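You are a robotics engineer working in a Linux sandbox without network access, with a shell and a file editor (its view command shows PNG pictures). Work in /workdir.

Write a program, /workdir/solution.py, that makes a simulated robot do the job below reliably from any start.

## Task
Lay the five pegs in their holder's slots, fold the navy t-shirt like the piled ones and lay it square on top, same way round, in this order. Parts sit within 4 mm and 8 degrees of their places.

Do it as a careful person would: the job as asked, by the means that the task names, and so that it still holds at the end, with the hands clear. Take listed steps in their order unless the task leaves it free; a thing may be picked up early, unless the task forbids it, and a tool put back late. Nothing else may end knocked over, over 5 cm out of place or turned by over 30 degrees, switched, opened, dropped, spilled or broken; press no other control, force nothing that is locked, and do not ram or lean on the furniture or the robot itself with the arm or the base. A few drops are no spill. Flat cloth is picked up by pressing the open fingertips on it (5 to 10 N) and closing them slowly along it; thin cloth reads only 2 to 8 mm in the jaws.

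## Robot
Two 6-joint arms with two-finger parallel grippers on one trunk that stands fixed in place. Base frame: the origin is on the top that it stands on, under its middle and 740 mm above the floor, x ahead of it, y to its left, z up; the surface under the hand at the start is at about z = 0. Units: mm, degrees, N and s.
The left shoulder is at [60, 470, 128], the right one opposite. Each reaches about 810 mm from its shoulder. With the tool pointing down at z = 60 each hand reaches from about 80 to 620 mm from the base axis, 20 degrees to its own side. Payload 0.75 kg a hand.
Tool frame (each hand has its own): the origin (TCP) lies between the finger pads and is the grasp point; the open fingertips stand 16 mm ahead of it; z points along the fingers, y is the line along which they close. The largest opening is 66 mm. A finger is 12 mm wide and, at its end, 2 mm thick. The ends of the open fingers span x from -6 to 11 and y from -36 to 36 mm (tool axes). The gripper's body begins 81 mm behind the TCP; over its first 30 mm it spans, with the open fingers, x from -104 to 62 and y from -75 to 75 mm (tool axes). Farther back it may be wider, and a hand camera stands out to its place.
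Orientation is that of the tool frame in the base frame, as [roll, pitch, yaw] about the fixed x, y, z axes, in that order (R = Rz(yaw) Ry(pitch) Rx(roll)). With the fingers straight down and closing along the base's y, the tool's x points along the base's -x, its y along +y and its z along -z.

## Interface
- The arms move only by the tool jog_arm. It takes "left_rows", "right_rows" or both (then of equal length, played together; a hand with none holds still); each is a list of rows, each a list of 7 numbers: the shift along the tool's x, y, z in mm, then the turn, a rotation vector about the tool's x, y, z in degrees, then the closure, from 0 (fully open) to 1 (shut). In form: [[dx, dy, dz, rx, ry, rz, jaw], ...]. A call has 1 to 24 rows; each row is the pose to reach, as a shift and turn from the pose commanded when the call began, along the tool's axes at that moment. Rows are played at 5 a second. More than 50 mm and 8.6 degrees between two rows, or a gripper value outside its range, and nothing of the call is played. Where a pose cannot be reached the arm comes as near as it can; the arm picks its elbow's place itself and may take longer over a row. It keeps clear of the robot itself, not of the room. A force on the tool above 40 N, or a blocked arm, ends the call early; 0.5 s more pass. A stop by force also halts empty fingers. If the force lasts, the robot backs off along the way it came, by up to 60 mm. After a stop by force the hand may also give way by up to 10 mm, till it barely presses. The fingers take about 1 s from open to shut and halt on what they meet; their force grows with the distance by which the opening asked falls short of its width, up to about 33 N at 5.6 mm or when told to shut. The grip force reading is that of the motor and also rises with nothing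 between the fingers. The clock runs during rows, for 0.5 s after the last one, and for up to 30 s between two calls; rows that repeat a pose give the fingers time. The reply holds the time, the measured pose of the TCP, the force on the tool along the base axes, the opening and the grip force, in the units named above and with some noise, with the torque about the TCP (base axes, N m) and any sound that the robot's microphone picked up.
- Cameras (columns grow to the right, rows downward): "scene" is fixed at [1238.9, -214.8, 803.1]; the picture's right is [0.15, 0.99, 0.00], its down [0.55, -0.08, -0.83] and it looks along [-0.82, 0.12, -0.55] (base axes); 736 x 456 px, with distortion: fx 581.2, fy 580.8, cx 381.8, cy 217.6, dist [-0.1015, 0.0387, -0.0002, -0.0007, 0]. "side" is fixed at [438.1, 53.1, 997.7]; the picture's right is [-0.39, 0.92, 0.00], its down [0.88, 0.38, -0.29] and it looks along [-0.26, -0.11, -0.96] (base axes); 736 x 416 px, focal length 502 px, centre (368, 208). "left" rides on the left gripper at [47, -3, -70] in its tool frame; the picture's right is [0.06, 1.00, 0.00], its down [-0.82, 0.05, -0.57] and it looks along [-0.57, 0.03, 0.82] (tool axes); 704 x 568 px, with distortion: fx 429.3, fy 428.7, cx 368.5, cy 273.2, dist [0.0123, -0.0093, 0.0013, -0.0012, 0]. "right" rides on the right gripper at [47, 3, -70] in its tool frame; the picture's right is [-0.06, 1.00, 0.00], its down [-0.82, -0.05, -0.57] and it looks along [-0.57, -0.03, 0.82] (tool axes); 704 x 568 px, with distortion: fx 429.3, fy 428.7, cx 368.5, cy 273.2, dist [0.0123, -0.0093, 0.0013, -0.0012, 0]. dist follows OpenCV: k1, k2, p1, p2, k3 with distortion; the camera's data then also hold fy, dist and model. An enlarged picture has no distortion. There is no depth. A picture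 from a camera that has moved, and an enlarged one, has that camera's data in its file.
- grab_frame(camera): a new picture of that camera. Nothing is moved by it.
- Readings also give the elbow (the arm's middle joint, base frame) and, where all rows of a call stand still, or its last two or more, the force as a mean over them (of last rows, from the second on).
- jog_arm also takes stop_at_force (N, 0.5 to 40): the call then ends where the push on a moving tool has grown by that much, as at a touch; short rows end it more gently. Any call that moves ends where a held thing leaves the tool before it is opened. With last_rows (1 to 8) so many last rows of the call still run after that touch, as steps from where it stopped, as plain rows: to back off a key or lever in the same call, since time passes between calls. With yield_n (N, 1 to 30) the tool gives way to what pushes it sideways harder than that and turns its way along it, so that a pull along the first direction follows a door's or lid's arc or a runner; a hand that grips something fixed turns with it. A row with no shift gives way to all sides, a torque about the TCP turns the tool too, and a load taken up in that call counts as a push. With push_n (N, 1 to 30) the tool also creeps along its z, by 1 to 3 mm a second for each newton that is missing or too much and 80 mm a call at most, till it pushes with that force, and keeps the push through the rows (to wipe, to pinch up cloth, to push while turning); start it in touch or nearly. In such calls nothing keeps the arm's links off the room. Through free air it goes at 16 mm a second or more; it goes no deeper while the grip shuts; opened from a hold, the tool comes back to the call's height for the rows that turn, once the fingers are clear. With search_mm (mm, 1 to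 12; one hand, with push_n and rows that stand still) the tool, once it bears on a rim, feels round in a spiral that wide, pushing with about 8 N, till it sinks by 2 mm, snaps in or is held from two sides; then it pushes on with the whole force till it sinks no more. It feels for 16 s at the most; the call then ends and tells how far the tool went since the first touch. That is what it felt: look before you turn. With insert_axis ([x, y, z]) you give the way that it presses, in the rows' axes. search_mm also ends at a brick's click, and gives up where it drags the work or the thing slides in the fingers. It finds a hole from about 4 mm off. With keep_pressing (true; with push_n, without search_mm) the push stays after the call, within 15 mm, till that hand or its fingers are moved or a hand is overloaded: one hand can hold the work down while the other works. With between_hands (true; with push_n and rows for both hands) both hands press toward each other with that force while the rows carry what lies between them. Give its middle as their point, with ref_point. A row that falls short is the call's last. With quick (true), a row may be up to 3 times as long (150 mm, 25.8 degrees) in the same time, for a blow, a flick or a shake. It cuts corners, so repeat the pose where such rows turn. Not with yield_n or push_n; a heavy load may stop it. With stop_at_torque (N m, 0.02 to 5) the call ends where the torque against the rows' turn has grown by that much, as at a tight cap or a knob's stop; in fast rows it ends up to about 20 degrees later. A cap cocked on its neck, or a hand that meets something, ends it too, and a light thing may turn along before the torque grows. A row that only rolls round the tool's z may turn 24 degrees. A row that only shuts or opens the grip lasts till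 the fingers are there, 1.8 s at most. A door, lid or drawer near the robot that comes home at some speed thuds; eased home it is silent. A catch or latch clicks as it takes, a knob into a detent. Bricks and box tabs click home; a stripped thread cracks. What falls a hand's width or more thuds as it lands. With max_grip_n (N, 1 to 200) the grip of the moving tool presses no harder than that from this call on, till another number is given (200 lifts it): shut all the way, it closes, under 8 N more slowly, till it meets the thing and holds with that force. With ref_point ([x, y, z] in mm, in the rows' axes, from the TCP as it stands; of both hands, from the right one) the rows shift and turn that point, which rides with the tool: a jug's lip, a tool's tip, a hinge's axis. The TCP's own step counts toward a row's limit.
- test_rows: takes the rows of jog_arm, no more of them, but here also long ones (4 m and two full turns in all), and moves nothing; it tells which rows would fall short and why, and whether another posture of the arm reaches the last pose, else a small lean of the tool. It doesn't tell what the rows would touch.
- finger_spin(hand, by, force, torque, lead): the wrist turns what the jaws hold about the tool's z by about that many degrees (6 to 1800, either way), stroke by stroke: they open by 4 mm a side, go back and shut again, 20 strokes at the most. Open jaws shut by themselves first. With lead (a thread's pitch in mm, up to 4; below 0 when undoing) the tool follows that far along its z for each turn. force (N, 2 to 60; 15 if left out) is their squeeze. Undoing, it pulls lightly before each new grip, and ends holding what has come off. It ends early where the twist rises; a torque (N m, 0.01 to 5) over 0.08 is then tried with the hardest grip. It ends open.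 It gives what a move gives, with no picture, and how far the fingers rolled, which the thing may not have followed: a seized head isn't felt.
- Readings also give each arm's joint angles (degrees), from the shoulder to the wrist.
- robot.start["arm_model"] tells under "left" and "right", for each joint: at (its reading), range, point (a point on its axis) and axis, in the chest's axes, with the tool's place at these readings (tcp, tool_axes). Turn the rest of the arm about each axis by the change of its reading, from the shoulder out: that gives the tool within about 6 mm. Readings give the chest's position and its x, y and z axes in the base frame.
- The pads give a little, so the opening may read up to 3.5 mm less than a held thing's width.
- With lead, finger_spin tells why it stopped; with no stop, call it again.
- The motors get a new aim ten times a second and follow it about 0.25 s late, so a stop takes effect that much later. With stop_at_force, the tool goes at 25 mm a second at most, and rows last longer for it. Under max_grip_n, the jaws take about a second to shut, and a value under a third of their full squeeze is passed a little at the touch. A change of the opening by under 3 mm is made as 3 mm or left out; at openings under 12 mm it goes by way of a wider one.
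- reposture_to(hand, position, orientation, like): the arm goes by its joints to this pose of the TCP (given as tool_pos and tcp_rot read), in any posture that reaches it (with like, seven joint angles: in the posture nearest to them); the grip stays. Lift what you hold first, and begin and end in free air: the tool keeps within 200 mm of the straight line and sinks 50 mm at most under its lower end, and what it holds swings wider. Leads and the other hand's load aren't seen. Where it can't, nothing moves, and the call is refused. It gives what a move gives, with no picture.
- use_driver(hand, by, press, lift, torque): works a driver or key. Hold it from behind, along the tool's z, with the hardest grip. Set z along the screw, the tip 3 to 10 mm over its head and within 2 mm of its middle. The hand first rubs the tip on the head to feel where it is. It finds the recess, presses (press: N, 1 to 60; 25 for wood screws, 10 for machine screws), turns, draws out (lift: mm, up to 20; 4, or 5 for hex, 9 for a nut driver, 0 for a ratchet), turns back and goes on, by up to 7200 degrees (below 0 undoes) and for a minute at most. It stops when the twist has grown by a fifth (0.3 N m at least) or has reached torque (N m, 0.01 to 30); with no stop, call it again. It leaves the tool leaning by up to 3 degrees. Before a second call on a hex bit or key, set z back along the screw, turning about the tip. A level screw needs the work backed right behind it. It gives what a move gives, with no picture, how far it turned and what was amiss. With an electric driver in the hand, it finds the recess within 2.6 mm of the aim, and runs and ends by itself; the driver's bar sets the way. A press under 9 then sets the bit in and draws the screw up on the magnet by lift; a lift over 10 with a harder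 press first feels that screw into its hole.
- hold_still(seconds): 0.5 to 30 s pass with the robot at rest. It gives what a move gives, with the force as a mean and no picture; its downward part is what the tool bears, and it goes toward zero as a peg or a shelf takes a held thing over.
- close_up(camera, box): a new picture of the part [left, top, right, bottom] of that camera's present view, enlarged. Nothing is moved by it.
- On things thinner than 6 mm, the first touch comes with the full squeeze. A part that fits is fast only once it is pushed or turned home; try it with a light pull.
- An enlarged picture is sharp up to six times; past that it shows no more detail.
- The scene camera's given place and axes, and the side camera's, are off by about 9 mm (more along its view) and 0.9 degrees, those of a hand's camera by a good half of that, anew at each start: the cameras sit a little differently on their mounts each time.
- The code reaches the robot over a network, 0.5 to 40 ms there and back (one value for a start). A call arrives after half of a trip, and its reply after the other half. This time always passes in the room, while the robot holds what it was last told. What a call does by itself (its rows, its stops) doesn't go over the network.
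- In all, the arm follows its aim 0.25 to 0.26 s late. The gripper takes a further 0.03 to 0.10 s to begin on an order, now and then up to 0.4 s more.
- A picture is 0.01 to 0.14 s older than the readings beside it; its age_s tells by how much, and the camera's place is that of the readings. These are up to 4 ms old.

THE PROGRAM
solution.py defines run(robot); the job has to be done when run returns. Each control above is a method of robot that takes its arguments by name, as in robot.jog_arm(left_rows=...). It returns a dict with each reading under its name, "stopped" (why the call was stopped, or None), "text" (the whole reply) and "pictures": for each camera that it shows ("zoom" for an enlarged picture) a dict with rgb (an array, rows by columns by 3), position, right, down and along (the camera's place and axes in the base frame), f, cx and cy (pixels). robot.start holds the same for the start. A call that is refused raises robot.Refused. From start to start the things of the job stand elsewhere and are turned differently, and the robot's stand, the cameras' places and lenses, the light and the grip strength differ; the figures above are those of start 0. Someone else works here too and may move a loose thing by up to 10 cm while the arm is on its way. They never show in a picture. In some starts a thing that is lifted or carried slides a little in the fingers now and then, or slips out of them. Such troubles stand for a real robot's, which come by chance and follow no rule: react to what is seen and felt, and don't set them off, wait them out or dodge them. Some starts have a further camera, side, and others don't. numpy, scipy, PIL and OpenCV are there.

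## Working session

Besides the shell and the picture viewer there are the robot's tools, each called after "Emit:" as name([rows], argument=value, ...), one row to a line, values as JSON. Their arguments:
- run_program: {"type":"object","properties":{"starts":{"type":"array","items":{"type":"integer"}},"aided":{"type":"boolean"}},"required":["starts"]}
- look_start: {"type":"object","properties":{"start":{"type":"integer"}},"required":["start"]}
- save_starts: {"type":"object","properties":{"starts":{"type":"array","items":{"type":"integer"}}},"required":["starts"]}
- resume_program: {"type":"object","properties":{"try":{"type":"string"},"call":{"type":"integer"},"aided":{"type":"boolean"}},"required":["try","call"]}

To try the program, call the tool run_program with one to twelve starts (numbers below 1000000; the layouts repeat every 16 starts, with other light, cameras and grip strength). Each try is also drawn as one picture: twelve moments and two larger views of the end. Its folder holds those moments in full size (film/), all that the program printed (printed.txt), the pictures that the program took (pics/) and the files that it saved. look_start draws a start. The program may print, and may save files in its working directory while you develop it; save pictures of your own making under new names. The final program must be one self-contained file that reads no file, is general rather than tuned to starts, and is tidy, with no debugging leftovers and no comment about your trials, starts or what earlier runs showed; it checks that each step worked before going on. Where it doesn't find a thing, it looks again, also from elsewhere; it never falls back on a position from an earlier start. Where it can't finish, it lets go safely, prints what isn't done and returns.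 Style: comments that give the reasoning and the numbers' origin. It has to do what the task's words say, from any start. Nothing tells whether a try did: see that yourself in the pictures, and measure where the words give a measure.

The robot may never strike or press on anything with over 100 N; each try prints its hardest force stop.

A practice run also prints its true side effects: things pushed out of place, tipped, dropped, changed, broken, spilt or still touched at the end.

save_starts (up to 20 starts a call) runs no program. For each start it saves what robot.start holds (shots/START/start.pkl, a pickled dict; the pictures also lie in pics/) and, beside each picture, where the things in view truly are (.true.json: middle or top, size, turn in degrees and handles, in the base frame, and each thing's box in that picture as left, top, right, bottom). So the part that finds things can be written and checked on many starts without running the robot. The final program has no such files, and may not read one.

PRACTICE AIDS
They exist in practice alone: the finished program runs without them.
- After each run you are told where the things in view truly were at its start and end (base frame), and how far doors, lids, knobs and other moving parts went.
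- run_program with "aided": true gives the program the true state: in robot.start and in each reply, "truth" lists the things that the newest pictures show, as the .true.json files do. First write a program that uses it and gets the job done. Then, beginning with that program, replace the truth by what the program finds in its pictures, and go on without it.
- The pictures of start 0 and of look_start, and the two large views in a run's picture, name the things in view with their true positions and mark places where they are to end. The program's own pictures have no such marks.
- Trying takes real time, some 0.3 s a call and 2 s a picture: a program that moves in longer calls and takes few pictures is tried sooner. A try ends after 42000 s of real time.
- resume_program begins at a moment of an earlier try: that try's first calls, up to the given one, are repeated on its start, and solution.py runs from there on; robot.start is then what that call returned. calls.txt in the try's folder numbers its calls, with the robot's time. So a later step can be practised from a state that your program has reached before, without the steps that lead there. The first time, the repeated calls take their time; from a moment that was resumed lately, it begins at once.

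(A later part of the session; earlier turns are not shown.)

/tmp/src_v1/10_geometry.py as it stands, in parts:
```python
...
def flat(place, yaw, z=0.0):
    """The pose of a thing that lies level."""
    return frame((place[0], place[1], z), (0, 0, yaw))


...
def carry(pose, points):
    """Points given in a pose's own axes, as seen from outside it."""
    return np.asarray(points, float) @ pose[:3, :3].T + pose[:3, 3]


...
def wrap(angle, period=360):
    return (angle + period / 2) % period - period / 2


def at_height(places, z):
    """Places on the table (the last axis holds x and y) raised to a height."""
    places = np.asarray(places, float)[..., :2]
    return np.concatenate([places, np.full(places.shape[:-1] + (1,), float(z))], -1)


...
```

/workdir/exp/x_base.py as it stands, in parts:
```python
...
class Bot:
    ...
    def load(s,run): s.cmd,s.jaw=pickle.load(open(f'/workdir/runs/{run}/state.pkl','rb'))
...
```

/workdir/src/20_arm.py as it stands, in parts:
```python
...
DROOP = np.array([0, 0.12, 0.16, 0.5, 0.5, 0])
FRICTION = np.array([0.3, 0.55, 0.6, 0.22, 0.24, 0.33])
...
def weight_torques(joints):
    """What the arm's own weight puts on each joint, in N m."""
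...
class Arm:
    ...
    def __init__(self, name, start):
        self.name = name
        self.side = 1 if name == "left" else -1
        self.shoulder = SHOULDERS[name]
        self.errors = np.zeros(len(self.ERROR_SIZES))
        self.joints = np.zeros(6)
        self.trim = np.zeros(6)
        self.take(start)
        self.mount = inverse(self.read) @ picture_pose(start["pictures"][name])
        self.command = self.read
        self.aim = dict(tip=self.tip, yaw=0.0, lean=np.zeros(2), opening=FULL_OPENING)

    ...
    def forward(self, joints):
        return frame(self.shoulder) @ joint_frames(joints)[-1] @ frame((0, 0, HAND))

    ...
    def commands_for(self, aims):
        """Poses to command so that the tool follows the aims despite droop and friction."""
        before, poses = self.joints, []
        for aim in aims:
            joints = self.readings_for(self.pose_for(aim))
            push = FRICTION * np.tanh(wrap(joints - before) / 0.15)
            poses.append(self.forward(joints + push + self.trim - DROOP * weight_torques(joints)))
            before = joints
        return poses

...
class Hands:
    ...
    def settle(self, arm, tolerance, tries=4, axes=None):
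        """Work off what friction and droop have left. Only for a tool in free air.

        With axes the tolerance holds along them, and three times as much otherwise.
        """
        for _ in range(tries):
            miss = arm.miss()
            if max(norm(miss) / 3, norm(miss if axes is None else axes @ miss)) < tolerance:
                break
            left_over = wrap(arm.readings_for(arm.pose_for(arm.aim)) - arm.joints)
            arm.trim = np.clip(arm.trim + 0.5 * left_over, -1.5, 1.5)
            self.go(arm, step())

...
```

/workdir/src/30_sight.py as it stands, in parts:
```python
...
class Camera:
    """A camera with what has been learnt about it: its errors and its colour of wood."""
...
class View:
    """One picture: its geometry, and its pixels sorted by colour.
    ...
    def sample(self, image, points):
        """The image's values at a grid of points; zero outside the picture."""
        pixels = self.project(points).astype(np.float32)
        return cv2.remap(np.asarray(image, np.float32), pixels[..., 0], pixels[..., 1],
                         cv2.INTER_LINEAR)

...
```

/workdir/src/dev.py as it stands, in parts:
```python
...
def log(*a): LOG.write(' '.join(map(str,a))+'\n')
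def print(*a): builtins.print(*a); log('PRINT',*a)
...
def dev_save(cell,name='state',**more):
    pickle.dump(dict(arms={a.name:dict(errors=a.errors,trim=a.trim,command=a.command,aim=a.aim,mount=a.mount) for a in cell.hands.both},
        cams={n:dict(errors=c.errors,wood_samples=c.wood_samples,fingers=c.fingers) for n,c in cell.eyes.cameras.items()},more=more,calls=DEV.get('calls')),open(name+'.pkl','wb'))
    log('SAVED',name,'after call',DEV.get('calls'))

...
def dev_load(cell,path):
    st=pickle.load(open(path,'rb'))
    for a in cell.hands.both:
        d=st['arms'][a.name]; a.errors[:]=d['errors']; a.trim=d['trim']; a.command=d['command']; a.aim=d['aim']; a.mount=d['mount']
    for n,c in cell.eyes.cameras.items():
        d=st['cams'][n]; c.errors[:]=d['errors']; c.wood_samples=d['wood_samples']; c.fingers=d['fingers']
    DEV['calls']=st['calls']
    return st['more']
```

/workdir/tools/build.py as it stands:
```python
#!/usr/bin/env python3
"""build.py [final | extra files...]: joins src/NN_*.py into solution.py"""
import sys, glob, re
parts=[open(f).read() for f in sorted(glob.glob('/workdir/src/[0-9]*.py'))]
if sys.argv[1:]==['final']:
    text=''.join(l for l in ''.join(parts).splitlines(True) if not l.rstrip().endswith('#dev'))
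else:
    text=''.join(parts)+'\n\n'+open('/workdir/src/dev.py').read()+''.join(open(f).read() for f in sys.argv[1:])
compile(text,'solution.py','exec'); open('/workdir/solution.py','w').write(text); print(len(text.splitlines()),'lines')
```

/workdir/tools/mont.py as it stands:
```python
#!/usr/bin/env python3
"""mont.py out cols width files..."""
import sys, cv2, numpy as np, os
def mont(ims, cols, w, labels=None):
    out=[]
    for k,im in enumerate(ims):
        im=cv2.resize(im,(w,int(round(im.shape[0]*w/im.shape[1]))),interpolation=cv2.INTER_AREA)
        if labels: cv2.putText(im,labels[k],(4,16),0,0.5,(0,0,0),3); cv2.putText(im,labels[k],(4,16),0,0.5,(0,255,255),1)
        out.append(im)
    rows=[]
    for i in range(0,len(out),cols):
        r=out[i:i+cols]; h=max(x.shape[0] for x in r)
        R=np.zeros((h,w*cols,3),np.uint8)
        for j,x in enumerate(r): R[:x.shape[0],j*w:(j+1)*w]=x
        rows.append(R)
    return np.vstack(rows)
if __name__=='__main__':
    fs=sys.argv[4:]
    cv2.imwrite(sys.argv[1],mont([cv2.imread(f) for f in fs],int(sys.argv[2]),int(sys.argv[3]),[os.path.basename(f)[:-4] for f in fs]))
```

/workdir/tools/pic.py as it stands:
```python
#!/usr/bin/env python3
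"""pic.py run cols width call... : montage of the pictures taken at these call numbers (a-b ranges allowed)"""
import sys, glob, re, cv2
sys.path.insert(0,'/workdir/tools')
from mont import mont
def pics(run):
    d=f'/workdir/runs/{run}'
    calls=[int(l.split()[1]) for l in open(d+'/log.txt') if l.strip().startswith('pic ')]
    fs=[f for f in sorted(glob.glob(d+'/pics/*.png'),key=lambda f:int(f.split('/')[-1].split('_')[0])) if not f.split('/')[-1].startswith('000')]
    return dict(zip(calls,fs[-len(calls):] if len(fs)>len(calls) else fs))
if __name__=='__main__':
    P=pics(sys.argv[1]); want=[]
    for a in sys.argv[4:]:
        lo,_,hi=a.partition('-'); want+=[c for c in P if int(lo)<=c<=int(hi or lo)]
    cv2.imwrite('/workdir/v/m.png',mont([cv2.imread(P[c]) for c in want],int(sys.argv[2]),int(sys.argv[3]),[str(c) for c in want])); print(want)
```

```bash
cd /workdir && for s in 1 6; do echo == $s; grep -B9 -A1 "PRINT Pegs" runs/012_start$s/log.txt | cut -c1-220; done; for s in 0 1 6 7; do echo == $s; grep "dip\|aside\|wedged\|holder not" runs/012_start$s/log.txt | tr -d '\n' | sed 's/  */ /g'; echo; grep "in hand" runs/012_start$s/log.txt | awk '{printf "%s/%s ",$3,$4}'; echo; grep -c filled runs/012_start$s/log.txt; tail -3 runs/012_start$s/log.txt | head -1 | cut -c1-60; done
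```

```text
== 1
  sighted [430.1  -1.5   0. ] -111.6 ('err', array([-0.9, -1.5]), -0.6)
    t=172.6 w=189 #92 n=2 r tip=[425.7  -7.9  26.1] miss=[-2.2 -0.8  0.6] F=[-4.8 -7.1 -1. ] w=31.5
    t=173.3 w=189 #93 n=1 r tip=[428.   -6.8  25.4] miss=[ 0.   0.3 -0.1] F=[-6.1 -7.7 -0.1] w=31.5
    t=174.2 w=190 #94 n=2 r tip=[426.7  -8.4   2.1] miss=[-1.2 -1.4 -5.4] F=[-5.5 -6.  -0.2] w=31.5
    t=174.9 w=190 #95 n=1 r tip=[428.6  -5.4  10.4] miss=[0.7 1.7 2.9] F=[-5.2 -4.7 -0.6] w=31.5
    t=175.7 w=190 #96 n=1 r tip=[428.6  -7.    5.9] miss=[ 0.7  0.  -1.6] F=[3.4 5.3 0.7] w=31.5
    t=176.9 w=191 #97 n=1 r tip=[426.6  -8.7   2.9] miss=[-1.4 -1.6 -4.6] F=[ 0.1  0.7 -0.7] w=0.0
    t=177.8 w=192 #98 n=2 r tip=[427.2  -7.8  39.9] miss=[-0.7 -0.7 -7.6] F=[ 0.5  0.6 -2. ] w=0.0
    pic 99 right
PRINT Pegs: the fingers hold no peg
    t=178.6 w=193 #100 n=1 l tip=[270.5 500.4 300.2] miss=[0.5 0.4 0.2] F=[2.5 0.5 2.5] w=66.1
== 6
    pic 138 right
  sighted [508.4 -86.1   0. ] 6.8 ('err', array([ 1.4, -2.1]), -0.2)
    t=233.8 w=245 #139 n=2 r tip=[502.7 -88.5  28. ] miss=[ 0.3 -1.7  2.5] F=[-6.6 -6.9 -1. ] w=32.1
    t=234.6 w=245 #140 n=1 r tip=[503.3 -86.9  23.9] miss=[ 0.9 -0.1 -1.6] F=[2.4 0.8 0.9] w=32.1
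    t=235.6 w=246 #141 n=2 r tip=[501.1 -88.4   3.5] miss=[-1.3 -1.6 -4. ] F=[-5.3 -4.7 -0.8] w=32.1
    t=236.4 w=247 #142 n=1 r tip=[502.9 -85.7   9.3] miss=[0.4 1.1 1.8] F=[-2.3 -1.6 -1.8] w=32.1
    t=237.6 w=247 #143 n=1 r tip=[503.2 -87.1   4.5] miss=[ 0.8 -0.3 -3. ] F=[ 5.3  4.5 -0.6] w=0.0
    t=238.6 w=248 #144 n=2 r tip=[503.4 -85.8  44.1] miss=[ 0.9  1.  -3.4] F=[ 0.7  0.9 -2.9] w=0.0
    pic 145 right
PRINT Pegs: the fingers hold no peg
    t=239.3 w=249 #146 n=1 l tip=[269.9 500.  300.3] miss=[-0.1 -0.   0.3] F=[2.  0.4 3.9] w=65.9
== 0
 dip [ 2.4 -0.8 -0.5] 1.0 dip [ 3.3 -1.4 0.9] -1.6 dip [ 0.7 -0.2 1.4] -1.6 dip [ 0.7 -0.3 1. ] -0.9 aside [350. -10.] dip [0.9 0.5 0.8] -1.0
0.86/0.97 0.8/0.96 0.89/0.99 0.8/0.93 0.88/0.92 0.79/0.94 0.86/0.93 0.8/0.96 0.87/0.98 0.89/0.99 0.81/0.93 
7
    t=282.2 w=280 #178 n=14 r tip=[ 269.5 -498.7  301.6] mis
== 1
 dip [1. 0.3 0.3] -0.5 dip [-4.4 -1.8 -2.4] 3.3 dip [-0.5 0.1 -0.7] 0.8 dip [-0. -0.3 -0.5] 0.5 dip [-0.2 0.3 -0.3] 0.3 aside [320. 20.] dip [-3.2 -1.6 -2.8] 3.4 dip [ 0.7 -0. 0.7] -0.8
0.88/0.96 0.82/0.96 0.89/0.94 0.83/0.9 0.9/0.91 0.84/0.97 0.9/0.98 0.8/0.85 0.88/0.99 0.87/0.96 0.8/0.82 
9
    t=310.9 w=307 #203 n=8 r tip=[ 269.1 -501.1  299.6] miss
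== 6
 dip [0. 0.4 1.3] -1.3 dip [-0.4 2. 1.5] -1.3 dip [-0.5 -0.6 0.6] -0.7 dip [ 0.5 -0. -0.2] 0.1 dip [-0.4 0.5 0.7] -0.5
0.86/0.9 0.81/0.98 0.88/0.93 0.83/0.94 0.86/0.97 0.81/0.98 0.86/0.93 0.78/0.88 0.89/0.91 0.86/0.87 
10
    t=296.6 w=295 #183 n=9 r tip=[ 269.8 -499.2  300. ] miss
== 7
 dip [0.2 0.3 0.5] -0.4 dip [ 0.6 -0.3 0.1] -0.3 dip [0.9 0.3 0.8] -0.6 dip [0.5 0.7 0.5] -0.3 aside [410. -40.] dip [1.2 1. 1.4] -1.6
0.87/0.94 0.83/0.99 0.89/0.96 0.83/0.92 0.86/0.94 0.83/0.97 0.88/0.92 0.84/0.95 0.89/0.99 0.88/0.98 0.83/0.91 
9
    t=294.8 w=293 #174 n=2 r tip=[ 269.7 -500.2  300.6] miss
```

```bash
cd /workdir && python3 - <<'EOF'
s=open('/workdir/src/20_arm.py').read()
s=s.replace('''        self.trim = np.zeros(6)
''','''        # What is added to the joints' commands: always, and in the way that each is going.
        self.trim, self.friction, self.going = np.zeros(6), FRICTION.copy(), np.zeros(6)
''')
s=s.replace('''            push = FRICTION * np.tanh(wrap(joints - before) / 0.15)
            poses.append(self.forward(joints + push + self.trim - DROOP * weight_torques(joints)))
''','''            self.going = np.tanh(wrap(joints - before) / 0.15)
            poses.append(self.forward(joints + self.friction * self.going + self.trim
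                                      - DROOP * weight_torques(joints)))
''')
s=s.replace('''            arm.trim = np.clip(arm.trim + 0.5 * left_over, -1.5, 1.5)
''','''            arm.trim = np.clip(arm.trim + 0.3 * left_over, -1.2, 1.2)
            arm.friction = np.clip(arm.friction + 0.3 * left_over * arm.going, 0, 2 * FRICTION)
''')
open('/workdir/src/20_arm.py','w').write(s)
s=open('/workdir/src/dev.py').read()
s=s.replace("trim=a.trim,","trim=a.trim,friction=a.friction,").replace("a.trim=d['trim'];","a.trim=d['trim']; a.friction=d.get('friction',a.friction);").replace("log('SAVED',","log('friction',(10*cell.right.friction),10*cell.right.trim); log('SAVED',")
open('/workdir/src/dev.py','w').write(s)
EOF
python3 tools/build.py
```

```text
1402 lines
```

Emit:
run_program(starts=[2,3,4,5,9,13])

```text
start 2: the program ran to its end; ended at 351 s after 215 calls; force stops 0; side effects: none; picture: runs/013_start2/film.png
truly, at the start (base frame, mm): peg holder middle [372.0, -128.0, 8.0], turned -8.0 degrees; line peg middle [491.0, -22.0, 8.0], turned -139.0 degrees; line peg middle [487.0, 121.0, 8.0], turned 126.0 degrees; line peg middle [197.0, -183.0, 8.0], turned 112.0 degrees; line peg middle [384.0, 21.0, 8.0], turned -39.0 degrees; line peg middle [238.0, 124.0, 8.0], turned 122.0 degrees; navy t-shirt middle [327.0, 300.0, 26.0], its own corners (two of the hem, then the upper outer ends) [[382.0, 323.0, 6.0], [356.0, 276.0, 2.0], [317.0, 333.0, 1.0], [331.0, 154.0, 7.0]], the middle of its top edge [288.0, 261.0, 2.0], 20% lying open
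truly, at the end (base frame, mm): peg holder middle [375.0, -127.0, 8.0], turned -9.0 degrees; line peg middle [381.0, -95.0, 14.0], turned 171.0 degrees; line peg middle [369.0, -160.0, 14.0], turned -9.0 degrees; line peg middle [374.0, -126.0, 14.0], turned -9.0 degrees; line peg middle [387.0, -59.0, 14.0], turned 171.0 degrees; line peg middle [363.0, -194.0, 14.0], turned -9.0 degrees; navy t-shirt middle [327.0, 300.0, 26.0], its own corners (two of the hem, then the upper outer ends) [[382.0, 323.0, 6.0], [356.0, 276.0, 2.0], [317.0, 333.0, 1.0], [331.0, 154.0, 7.0]], the middle of its top edge [288.0, 261.0, 2.0], 20% lying open; piled t-shirt middle [303.0, 590.0, 31.0], turned 106.0 degrees; piled t-shirt middle [290.0, 588.0, 10.0], turned 103.0 degrees
done True

start 3: the program ran to its end; ended at 295 s after 189 calls; force stops 0; side effects: none; picture: runs/013_start3/film.png
truly, at the start (base frame, mm): peg holder middle [198.0, -179.0, 8.0], turned -139.0 degrees; line peg middle [472.0, 63.0, 8.0], turned -109.0 degrees; line peg middle [285.0, -34.0, 8.0], turned 39.0 degrees; line peg middle [451.0, -218.0, 8.0], turned -175.0 degrees; line peg middle [340.0, 57.0, 8.0], turned -174.0 degrees; line peg middle [382.0, -121.0, 8.0], turned -122.0 degrees; navy t-shirt middle [361.0, 252.0, 26.0], its own corners (two of the hem, then the upper outer ends) [[416.0, 276.0, 6.0], [390.0, 228.0, 2.0], [351.0, 285.0, 1.0], [365.0, 106.0, 7.0]], the middle of its top edge [322.0, 213.0, 2.0], 21% lying open; piled t-shirt middle [309.0, 539.0, 31.0], turned 83.0 degrees
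truly, at the end (base frame, mm): peg holder middle [201.0, -175.0, 8.0], turned -138.0 degrees; line peg middle [154.0, -124.0, 14.0], turned -138.0 degrees; line peg middle [244.0, -224.0, 14.0], turned 47.0 degrees; line peg middle [178.0, -149.0, 14.0], turned -137.0 degrees; line peg middle [200.0, -174.0, 14.0], turned -138.0 degrees; line peg middle [224.0, -198.0, 14.0], turned -138.0 degrees; navy t-shirt middle [361.0, 252.0, 26.0], its own corners (two of the hem, then the upper outer ends) [[416.0, 276.0, 6.0], [390.0, 228.0, 2.0], [351.0, 285.0, 1.0], [365.0, 106.0, 7.0]], the middle of its top edge [322.0, 213.0, 2.0], 21% lying open; piled t-shirt middle [309.0, 539.0, 31.0], turned 83.0 degrees; piled t-shirt middle [301.0, 554.0, 10.0], turned 80.0 degrees
Pegs: the fingers hold no peg
done True

start 4: the program ran to its end; ended at 276 s after 169 calls; force stops 0; side effects: none; picture: runs/013_start4/film.png
truly, at the start (base frame, mm): peg holder middle [442.0, -390.0, 8.0], turned 133.0 degrees; line peg middle [513.0, -246.0, 8.0], turned -153.0 degrees; line peg middle [468.0, -163.0, 8.0], turned -87.0 degrees; line peg middle [259.0, -343.0, 8.0], turned 92.0 degrees; line peg middle [266.0, -222.0, 8.0], turned -152.0 degrees; line peg middle [388.0, -229.0, 8.0], turned -36.0 degrees; navy t-shirt middle [306.0, 82.0, 27.0], its own corners (two of the hem, then the upper outer ends) [[361.0, 106.0, 6.0], [336.0, 60.0, 2.0], [296.0, 116.0, 1.0], [309.0, -63.0, 7.0]], the middle of its top edge [266.0, 44.0, 2.0], 20% lying open; piled t-shirt middle [252.0, 294.0, 31.0], turned 101.0 degrees; piled t-shirt middle [238.0, 293.0, 10.0], turned 98.0 degrees
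truly, at the end (base frame, mm): peg holder middle [442.0, -388.0, 8.0], turned 133.0 degrees; line peg middle [492.0, -341.0, 14.0], turned 133.0 degrees; line peg middle [418.0, -412.0, 14.0], turned 133.0 degrees; line peg middle [442.0, -387.0, 14.0], turned -47.0 degrees; line peg middle [394.0, -435.0, 14.0], turned 132.0 degrees; line peg middle [466.0, -364.0, 14.0], turned -47.0 degrees; navy t-shirt middle [306.0, 82.0, 27.0], its own corners (two of the hem, then the upper outer ends) [[361.0, 106.0, 6.0], [336.0, 60.0, 2.0], [296.0, 116.0, 1.0], [309.0, -63.0, 7.0]], the middle of its top edge [266.0, 44.0, 2.0], 20% lying open; piled t-shirt middle [252.0, 294.0, 31.0], turned 101.0 degrees; piled t-shirt middle [238.0, 293.0, 10.0], turned 98.0 degrees
done True

start 5: the program ran to its end; ended at 306 s after 190 calls; force stops 0; side effects: none; picture: runs/013_start5/film.png
truly, at the start (base frame, mm): peg holder middle [322.0, -246.0, 8.0], turned 167.0 degrees; line peg middle [490.0, -350.0, 8.0], turned -163.0 degrees; line peg middle [506.0, -2.0, 8.0], turned -54.0 degrees; line peg middle [228.0, -193.0, 8.0], turned -87.0 degrees; line peg middle [384.0, -68.0, 8.0], turned -24.0 degrees; line peg middle [246.0, -27.0, 8.0], turned 114.0 degrees; navy t-shirt middle [294.0, 174.0, 26.0], its own corners (two of the hem, then the upper outer ends) [[354.0, 176.0, 6.0], [313.0, 141.0, 2.0], [297.0, 209.0, 1.0], [244.0, 37.0, 7.0]], the middle of its top edge [243.0, 152.0, 2.0], 21% lying open
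truly, at the end (base frame, mm): peg holder middle [324.0, -247.0, 8.0], turned 168.0 degrees; line peg middle [324.0, -245.0, 14.0], turned 168.0 degrees; line peg middle [310.0, -312.0, 14.0], turned 168.0 degrees; line peg middle [340.0, -180.0, 14.0], turned 168.0 degrees; line peg middle [329.0, -215.0, 14.0], turned -15.0 degrees; line peg middle [316.0, -280.0, 14.0], turned -12.0 degrees; navy t-shirt middle [294.0, 174.0, 26.0], its own corners (two of the hem, then the upper outer ends) [[354.0, 176.0, 6.0], [313.0, 141.0, 2.0], [297.0, 209.0, 1.0], [244.0, 37.0, 7.0]], the middle of its top edge [243.0, 152.0, 2.0], 21% lying open; piled t-shirt middle [352.0, 448.0, 31.0], turned 96.0 degrees; piled t-shirt middle [338.0, 451.0, 10.0], turned 94.0 degrees
done True

start 9: the program ran to its end; ended at 254 s after 158 calls; force stops 0; side effects: none; picture: runs/013_start9/film.png
truly, at the start (base frame, mm): peg holder middle [435.0, -227.0, 8.0], turned 77.0 degrees; line peg middle [440.0, -27.0, 8.0], turned 169.0 degrees; line peg middle [316.0, 37.0, 8.0], turned 3.0 degrees; line peg middle [439.0, -100.0, 8.0], turned 128.0 degrees; line peg middle [163.0, -22.0, 8.0], turned 127.0 degrees; line peg middle [260.0, -193.0, 8.0], turned -90.0 degrees; navy t-shirt middle [373.0, 273.0, 26.0], its own corners (two of the hem, then the upper outer ends) [[427.0, 298.0, 6.0], [403.0, 250.0, 2.0], [362.0, 306.0, 1.0], [379.0, 127.0, 7.0]], the middle of its top edge [334.0, 233.0, 2.0], 20% lying open
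truly, at the end (base frame, mm): peg holder middle [435.0, -230.0, 8.0], turned 77.0 degrees; line peg middle [435.0, -230.0, 14.0], turned 77.0 degrees; line peg middle [401.0, -223.0, 14.0], turned 77.0 degrees; line peg middle [467.0, -238.0, 14.0], turned 77.0 degrees; line peg middle [367.0, -214.0, 14.0], turned 77.0 degrees; line peg middle [502.0, -244.0, 14.0], turned -103.0 degrees; navy t-shirt middle [373.0, 273.0, 26.0], its own corners (two of the hem, then the upper outer ends) [[427.0, 298.0, 6.0], [403.0, 250.0, 2.0], [362.0, 306.0, 1.0], [379.0, 127.0, 7.0]], the middle of its top edge [334.0, 233.0, 2.0], 20% lying open; piled t-shirt middle [358.0, 594.0, 31.0], turned 90.0 degrees; piled t-shirt middle [349.0, 602.0, 10.0], turned 88.0 degrees
done True

start 13: the program ran to its end; ended at 281 s after 166 calls; force stops 0; side effects: none; picture: runs/013_start13/film.png
truly, at the start (base frame, mm): peg holder middle [410.0, -444.0, 8.0], turned -91.0 degrees; line peg middle [470.0, -299.0, 8.0], turned -68.0 degrees; line peg middle [342.0, -141.0, 8.0], turned -179.0 degrees; line peg middle [146.0, -336.0, 8.0], turned -119.0 degrees; line peg middle [267.0, -189.0, 8.0], turned -172.0 degrees; line peg middle [309.0, -278.0, 8.0], turned 62.0 degrees; navy t-shirt middle [318.0, 49.0, 26.0], its own corners (two of the hem, then the upper outer ends) [[368.0, 82.0, 6.0], [351.0, 31.0, 2.0], [302.0, 80.0, 1.0], [346.0, -94.0, 7.0]], the middle of its top edge [286.0, 4.0, 2.0], 20% lying open; piled t-shirt middle [351.0, 345.0, 31.0], turned 104.0 degrees; piled t-shirt middle [337.0, 344.0, 10.0], turned 101.0 degrees
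truly, at the end (base frame, mm): peg holder middle [409.0, -447.0, 8.0], turned -90.0 degrees; line peg middle [478.0, -448.0, 14.0], turned 87.0 degrees; line peg middle [340.0, -447.0, 14.0], turned 90.0 degrees; line peg middle [409.0, -448.0, 14.0], turned 89.0 degrees; line peg middle [374.0, -447.0, 14.0], turned 89.0 degrees; line peg middle [444.0, -449.0, 14.0], turned 90.0 degrees; navy t-shirt middle [318.0, 49.0, 26.0], its own corners (two of the hem, then the upper outer ends) [[368.0, 82.0, 6.0], [351.0, 31.0, 2.0], [302.0, 80.0, 1.0], [346.0, -94.0, 7.0]], the middle of its top edge [286.0, 4.0, 2.0], 20% lying open; piled t-shirt middle [351.0, 345.0, 31.0], turned 104.0 degrees; piled t-shirt middle [337.0, 344.0, 10.0], turned 101.0 degrees
done True
```

```bash
cd /workdir
cat exp/e3.py; ls runs/007_*; ls runs/007_start*/pics | head -80 | tr '\n' ' '
```

```text
def run(robot):
    b=Bot(robot); b.load('004_start0'); b.snap('scene')
    P=[[300,-90,590],[300,-20,480],[300,180,300],[300,400,160]]
    b.move(left=[(p,tool(-65,l,-65)) for p,l in zip(P,(110,90,60,40))],right=([300,-330,250],tool(60,10,60)))
    b.snap('scene','side','right')
    H=b.corners()[1]; d=np.array([300,400])-H[:2]; d=d/np.linalg.norm(d)
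    pinch(b,'right',H[:2]+20*d,np.degrees(np.arctan2(d[1],d[0])),look=False,opening=50)
    b.snap('right')
    if b.r['right_grip_width']<.5: return
    b.move(left=[([350,400,300],None),([400,370,400],tool(-70,40,-70))],right=[([350,-100,200],tool(80,20,80)),([400,-140,400],tool(70,40,70))])
    b.snap('scene','side')
    b.move(left=[([450,370,330],None),([250,370,100],tool(-70,20,-70))],right=[([450,-140,330],None),([250,-140,100],tool(70,20,70))])
    b.snap('scene','side')
    b.save()
calls.txt
film
film.png
log.txt
pics
printed.txt
solution.py
state.pkl
014_scene.json 014_scene.png 018_scene.json 018_scene.png 019_side.json 019_side.png 020_right.json 020_right.png 025_right.json 025_right.png 027_scene.json 027_scene.png 028_side.json 028_side.png 030_scene.json 030_scene.png 031_side.json 031_side.png 
```

View /workdir/start0/pics/000_side.png

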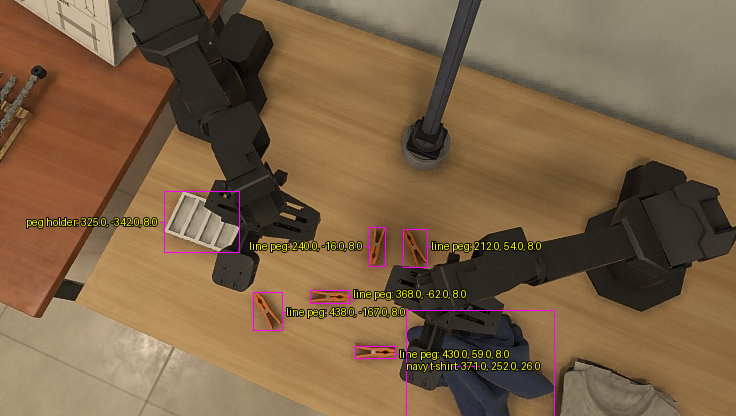

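```bash
cd /workdir && P=runs/007_start0/pics; python3 tools/mont.py v/a.png 2 736 $P/014_scene.png $P/018_scene.png $P/027_scene.png $P/030_scene.png $P/019_side.png $P/031_side.png; ls v
```

```text
a.png
b.png
hp0.pkl
hp3.pkl
hp5.pkl
hp8.pkl
m.png
m0.png
m1.png
```

View /workdir/v/a.png

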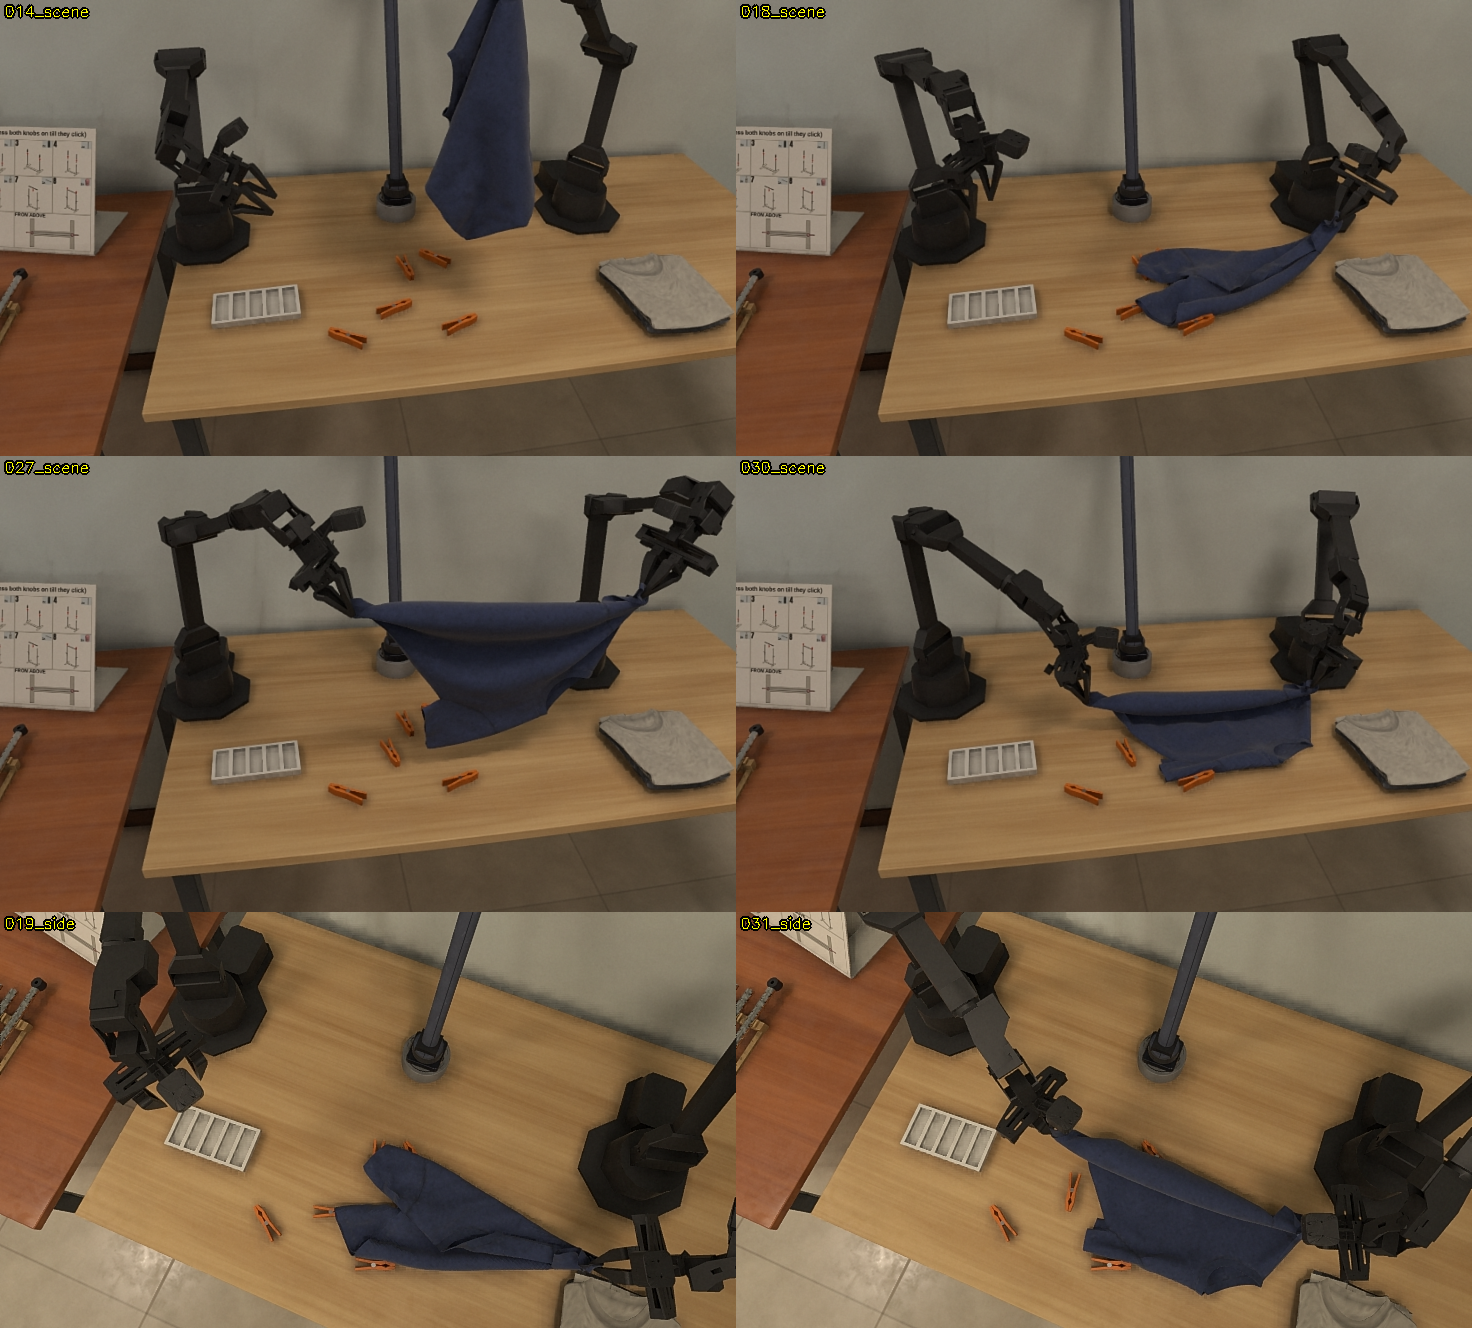

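```bash
cd /workdir && which gcc cc clang tcc; python3 -c "import numba" 2>&1 | tail -1; cat > /tmp/t.py <<'EOF'
exec(open('/workdir/tools/lib.py').read())
piles={0:(412,508,94),1:(389,606,87),2:(303,590,106),3:(309,539,83),4:(252,294,101),5:(352,448,96),6:(371,622,104),7:(378,543,77),9:(358,594,90),13:(351,345,104)}
ims=[]
for i in range(16):
    d=pickle.load(open(f'/workdir/shots/{i}/start.pkl','rb')); T=[]
    for f in glob.glob(f'/workdir/shots/{i}/pics/*.true.json'): T+=json.load(open(f))['things']
    v=View(Camera('scene'),d['pictures']['scene'])
    g=at_height(np.stack(np.meshgrid(np.arange(-650,850,3.),np.arange(-150,700,3.)),-1)[...,::-1],0)
    im=v.sample(v.rgb[...,::-1],g).clip(0,255).astype('u1')
    px=lambda p:(int((p[1]+650)/3),int((p[0]+150)/3))
    for s in (1,-1): cv2.circle(im,px((60,470*s)),int(700/3),(255,255,0))
    for x in (0,200,400,600): cv2.line(im,px((x,-650)),px((x,850)),(200,200,200))
    for y in range(-600,801,200): cv2.line(im,px((-150,y)),px((700,y)),(200,200,200))
    for t in T:
        if t['name'] in('peg holder','piled t-shirt'):
            c=carry(flat(t['centre'],t['yaw']),[(a*t['size'][0]/2,b*t['size'][1]/2,0) for a,b in((1,1),(1,-1),(-1,-1),(-1,1))])
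            cv2.polylines(im,[np.array([px(p) for p in c])],True,(0,0,255))
            if t['name']=='piled t-shirt' and t['centre'][2]>20: piles.setdefault(i,(*t['centre'][:2],t['yaw']))
    h=[t for t in T if t['name']=='peg holder'][0]; print(i,h['centre'][:2],h['yaw'],piles.get(i), 'side' in d['pictures'])
    ims.append(im)
cv2.imwrite('/workdir/v/a.png',mont(ims,4,500,[str(i) for i in range(16)]))
EOF
python3 /tmp/t.py
```

```text
ModuleNotFoundError: No module named 'numba'
0 [325.0, -342.0] -177.0 (412, 508, 94) True
1 [268.0, -224.0] 96.0 (389, 606, 87) True
2 [372.0, -128.0] -8.0 (303, 590, 106) True
3 [198.0, -179.0] -139.0 (309, 539, 83) True
4 [442.0, -390.0] 133.0 (252, 294, 101) True
5 [322.0, -246.0] 167.0 (352, 448, 96) True
6 [275.0, -200.0] -81.0 (371, 622, 104) True
7 [289.0, -337.0] 85.0 (378, 543, 77) True
8 [375.0, -324.0] 176.0 None True
9 [435.0, -227.0] 77.0 (358, 594, 90) True
10 [342.0, -311.0] -73.0 None True
11 [288.0, -412.0] -102.0 None True
12 [286.0, -221.0] 95.0 None True
13 [410.0, -444.0] -91.0 (351, 345, 104) True
14 [409.0, -296.0] 41.0 None True
15 [254.0, -193.0] 97.0 None Truewhich: no gcc in (/usr/local/sbin:/usr/local/bin:/usr/sbin:/usr/bin:/sbin:/bin)
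which: no cc in (/usr/local/sbin:/usr/local/bin:/usr/sbin:/usr/bin:/sbin:/bin)
which: no clang in (/usr/local/sbin:/usr/local/bin:/usr/sbin:/usr/bin:/sbin:/bin)
which: no tcc in (/usr/local/sbin:/usr/local/bin:/usr/sbin:/usr/bin:/sbin:/bin)
```

View /workdir/v/a.png

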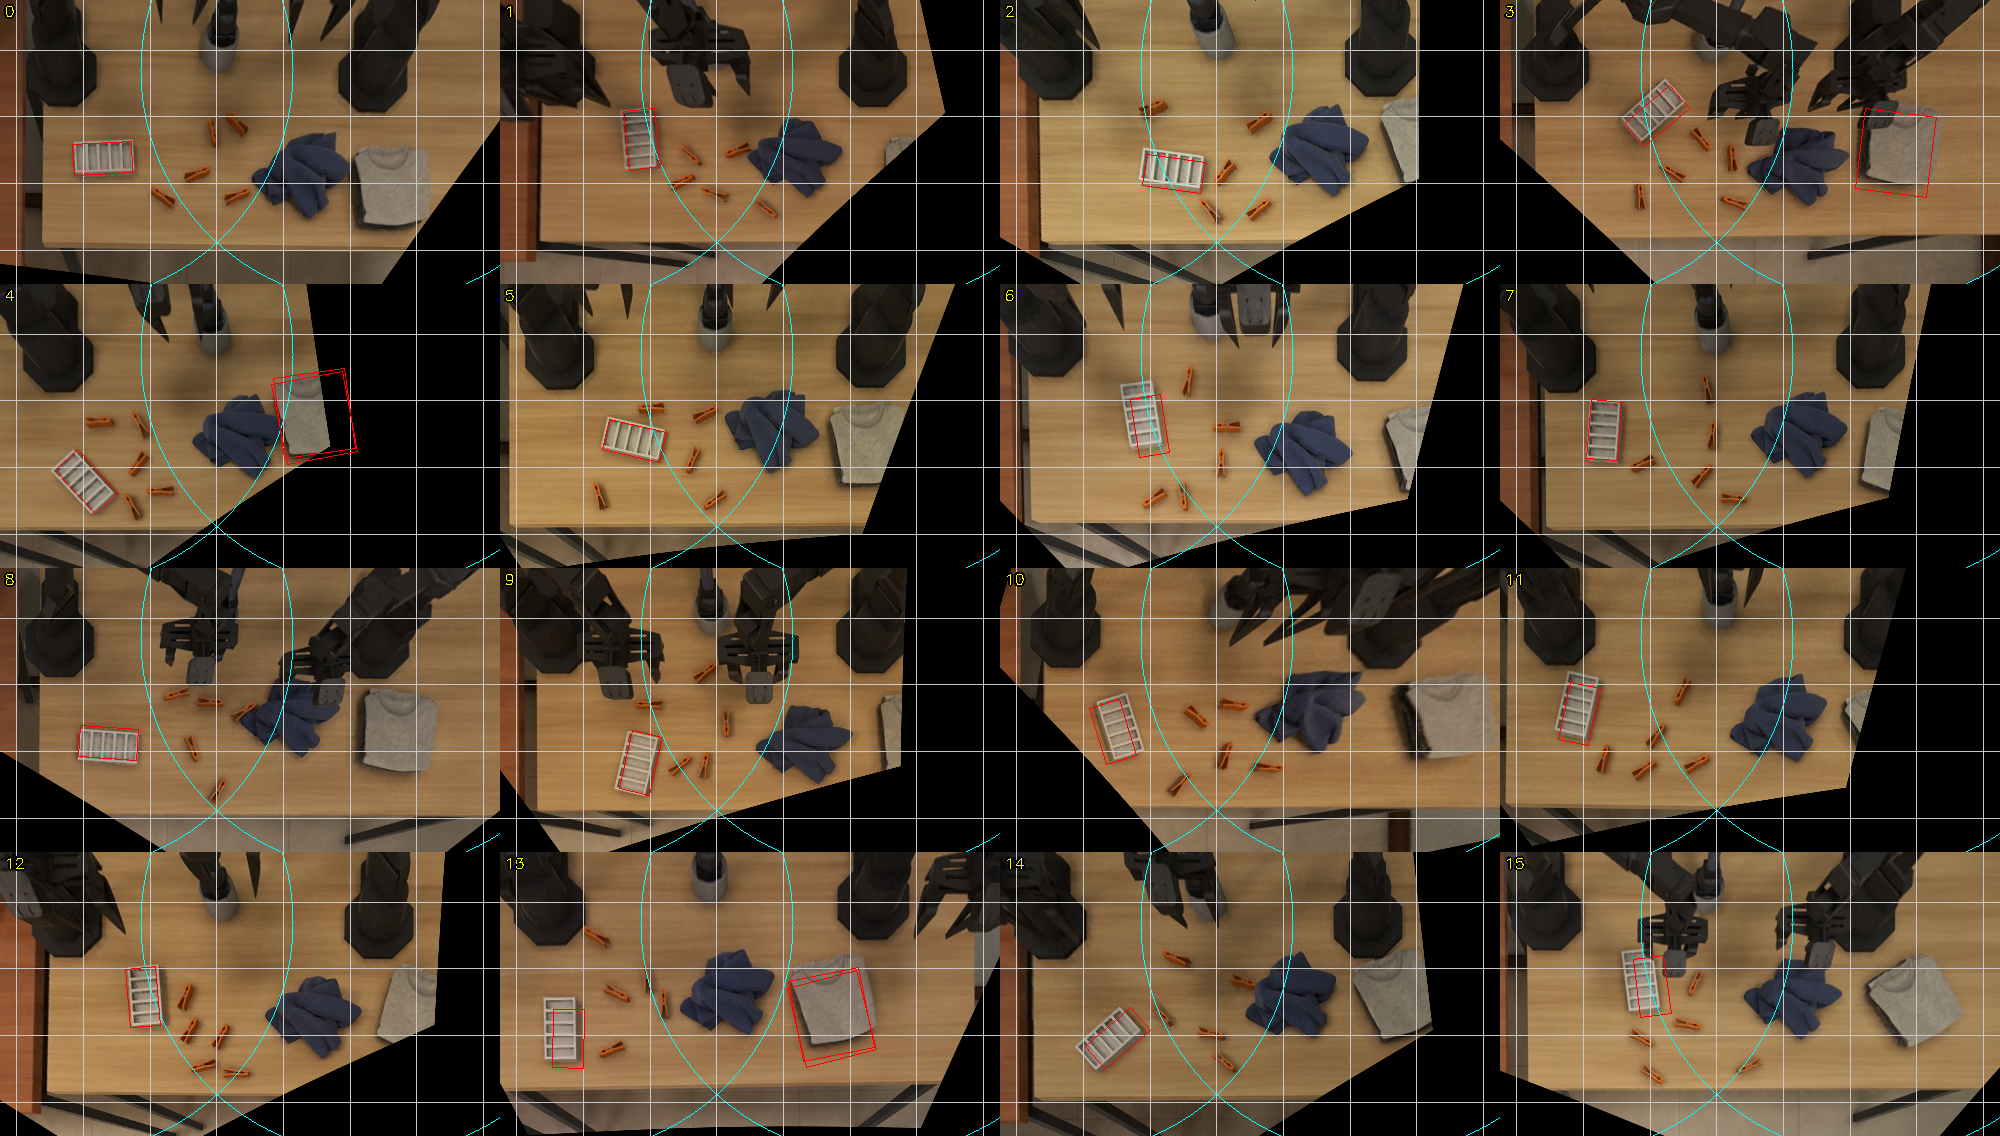

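```bash
cd /workdir && grep -n "def pinch" -A22 exp/*.py | head -60; cat runs/007_start0/log.txt | cut -c1-250 | head -40; cat runs/007_start0/calls.txt | tail -15 | cut -c1-200; python3 -c "
import pickle;d=pickle.load(open('shots/0/start.pkl','rb'));print(d['arm_model']['left'])" | cut -c1-1200
```

```text
exp/x_base.py:94:def pinch(b,h,p,yaw,z=0,opening=45,push=7,look=True):
exp/x_base.py-95-    R=level(h,[p[0],p[1],z+70],yaw); tip=np.array([p[0],p[1],z]); t=tip-16*R[:,2]; j=1-opening/66
exp/x_base.py-96-    b.move(**{h:[(t+[0,0,70],R,j),(t+[0,0,16],R)]})
exp/x_base.py-97-    e=t+[0,0,14]-b.pose(h)[0]
exp/x_base.py-98-    b.move(**{h:[(b.cmd[h][0]+e+[0,0,-16],R,j,2)]})
exp/x_base.py-99-    if look: b.snap(h)
exp/x_base.py-100-    b.move(**{h:[(None,None,j,2),(None,None,1.,6),(None,None,1.,2)]},push_n=push)
exp/x_base.py-101-    if look: b.snap(h)
   shirt [[343.0, 140.0, 325.0], [356.0, 82.0, 162.0], [307.0, 128.0, 204.0], [324.0, 131.0, 722.0]] [336.0, 32.0, 462.0] 0.13 724.0
#3 t=21.6 w=80 l p=[296.4 399.6 150.5] err=[-3.6 -0.4 -9.5] rot=[-1.3 -0.8  0. ] F=[ 0.8 -0.5  1.7] w=3.1 g=33.2
#3 t=21.6 w=80 r p=[ 298.  -331.3  244. ] err=[-2.  -1.3 -6. ] rot=[ 0.7  0.2 -0.2] F=[-1.4 -1.2 -1.1] w=66.1 g=0.0
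   shirt [[250.0, 101.0, 9.0], [363.0, -54.0, 23.0], [268.0, -23.0, 24.0], [303.0, 382.0, 166.0]] [324.0, 208.0, 34.0] 0.37 166.0
#7 t=24.3 w=115 r p=[363.1 -31.8  30.3] err=[ 2.8  2.4 -1.7] rot=[ 0.5 -0.3 -0.3] F=[ 0.4 -0.6  1.9] w=49.3 g=0.0
#8 t=25.2 w=126 r p=[362.2 -33.7  17. ] err=[4.8 2.9 1.3] rot=[ 0.7 -0.7 -0.3] F=[0.2 2.  9.6] w=49.0 g=0.1
   STOP stopped in row 7 (right hand): the held thing left the tool; the commanded pose is now the measured one ['stopped in row 7 (right hand): the held thing left the tool; the commanded pose is now the measured one']
#9 t=28.5 w=166 r p=[365.3 -33.8  18. ] err=[ 0.  0. -4.] rot=[ 1.1 -1.2 -0.4] F=[ 0.  -0.3  2.5] w=7.3 g=0.0
   shirt [[250.0, 101.0, 9.0], [364.0, -43.0, 30.0], [268.0, -22.0, 25.0], [302.0, 382.0, 165.0]] [319.0, 205.0, 29.0] 0.36 165.0
#11 t=31.1 w=200 l p=[393.4 376.1 389.1] err=[ -6.6   6.1 -10.9] rot=[-1.2  0.1  0.2] F=[-3.3  0.5 -4.6] w=3.1 g=32.7
#11 t=31.1 w=200 r p=[ 388.  -147.7  385.6] err=[-12.   -7.7 -14.4] rot=[ 0.7 -0.4  0.1] F=[-0.7  1.  -3.3] w=2.1 g=33.2
   shirt [[350.0, 57.0, 203.0], [386.0, -158.0, 386.0], [368.0, 13.0, 49.0], [399.0, 360.0, 403.0]] [368.0, 278.0, 154.0] 0.18 403.0
#14 t=33.5 w=234 l p=[247.9 368.3  92.4] err=[-2.1 -1.7 -7.6] rot=[-1.3 -0.7  0.1] F=[ 2.6 -0.8  1. ] w=3.1 g=33.5
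#14 t=33.5 w=234 r p=[ 249.3 -141.5  100.2] err=[-0.7 -1.5  0.2] rot=[ 1.9 -1.6 -0.3] F=[0.9 0.2 0.1] w=2.1 g=33.4
   shirt [[287.0, 53.0, 2.0], [247.0, -147.0, 107.0], [366.0, 13.0, 1.0], [255.0, 349.0, 101.0]] [386.0, 282.0, 4.0] 0.43 112.0
11 20.5 s jog_arm
12 21.6 s jog_arm
13 21.6 s grab_frame
14 21.7 s grab_frame
15 21.7 s grab_frame
16 24.3 s jog_arm
17 25.2 s jog_arm
18 28.5 s jog_arm
19 28.6 s grab_frame
20 31.1 s jog_arm
21 31.1 s grab_frame
22 31.2 s grab_frame
23 33.5 s jog_arm
24 33.6 s grab_frame
25 33.6 s grab_frame
{'at': [52.32, 20.32, 0.0, 56.58, 0.05, 104.45, 51.92], 'range': [[-175.0, 175.0], [-104.0, 70.0], [0.0, 0.0], [2.0, 178.0], [-175.0, 175.0], [-105.0, 126.0], [-175.0, 175.0]], 'point': [[60.0, 470.0, -48.0], [60.0, 470.0, 0.0], [60.0, 470.0, 0.0], [157.8, 343.4, 260.7], [276.9, 189.2, 306.0], [336.4, 112.1, 328.7], [334.8, 114.0, 224.0]], 'axis': [[0.0, 0.0, -1.0], [0.7914, 0.6112, 0.0], [0.0, 0.0, 0.0], [0.7914, 0.6112, 0.0], [-0.5953, 0.7708, -0.2267], [0.7916, 0.6111, -0.0009], [0.0151, -0.0181, 0.9997]], 'slides': [False, False, False, False, False, False, False], 'tcp': [333.5, 115.7, 129.0], 'tool_axes': [[-0.9999, 0.0063, 0.0144], [0.0066, 0.9998, 0.018], [-0.0143, 0.0181, -0.9997]]}
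```

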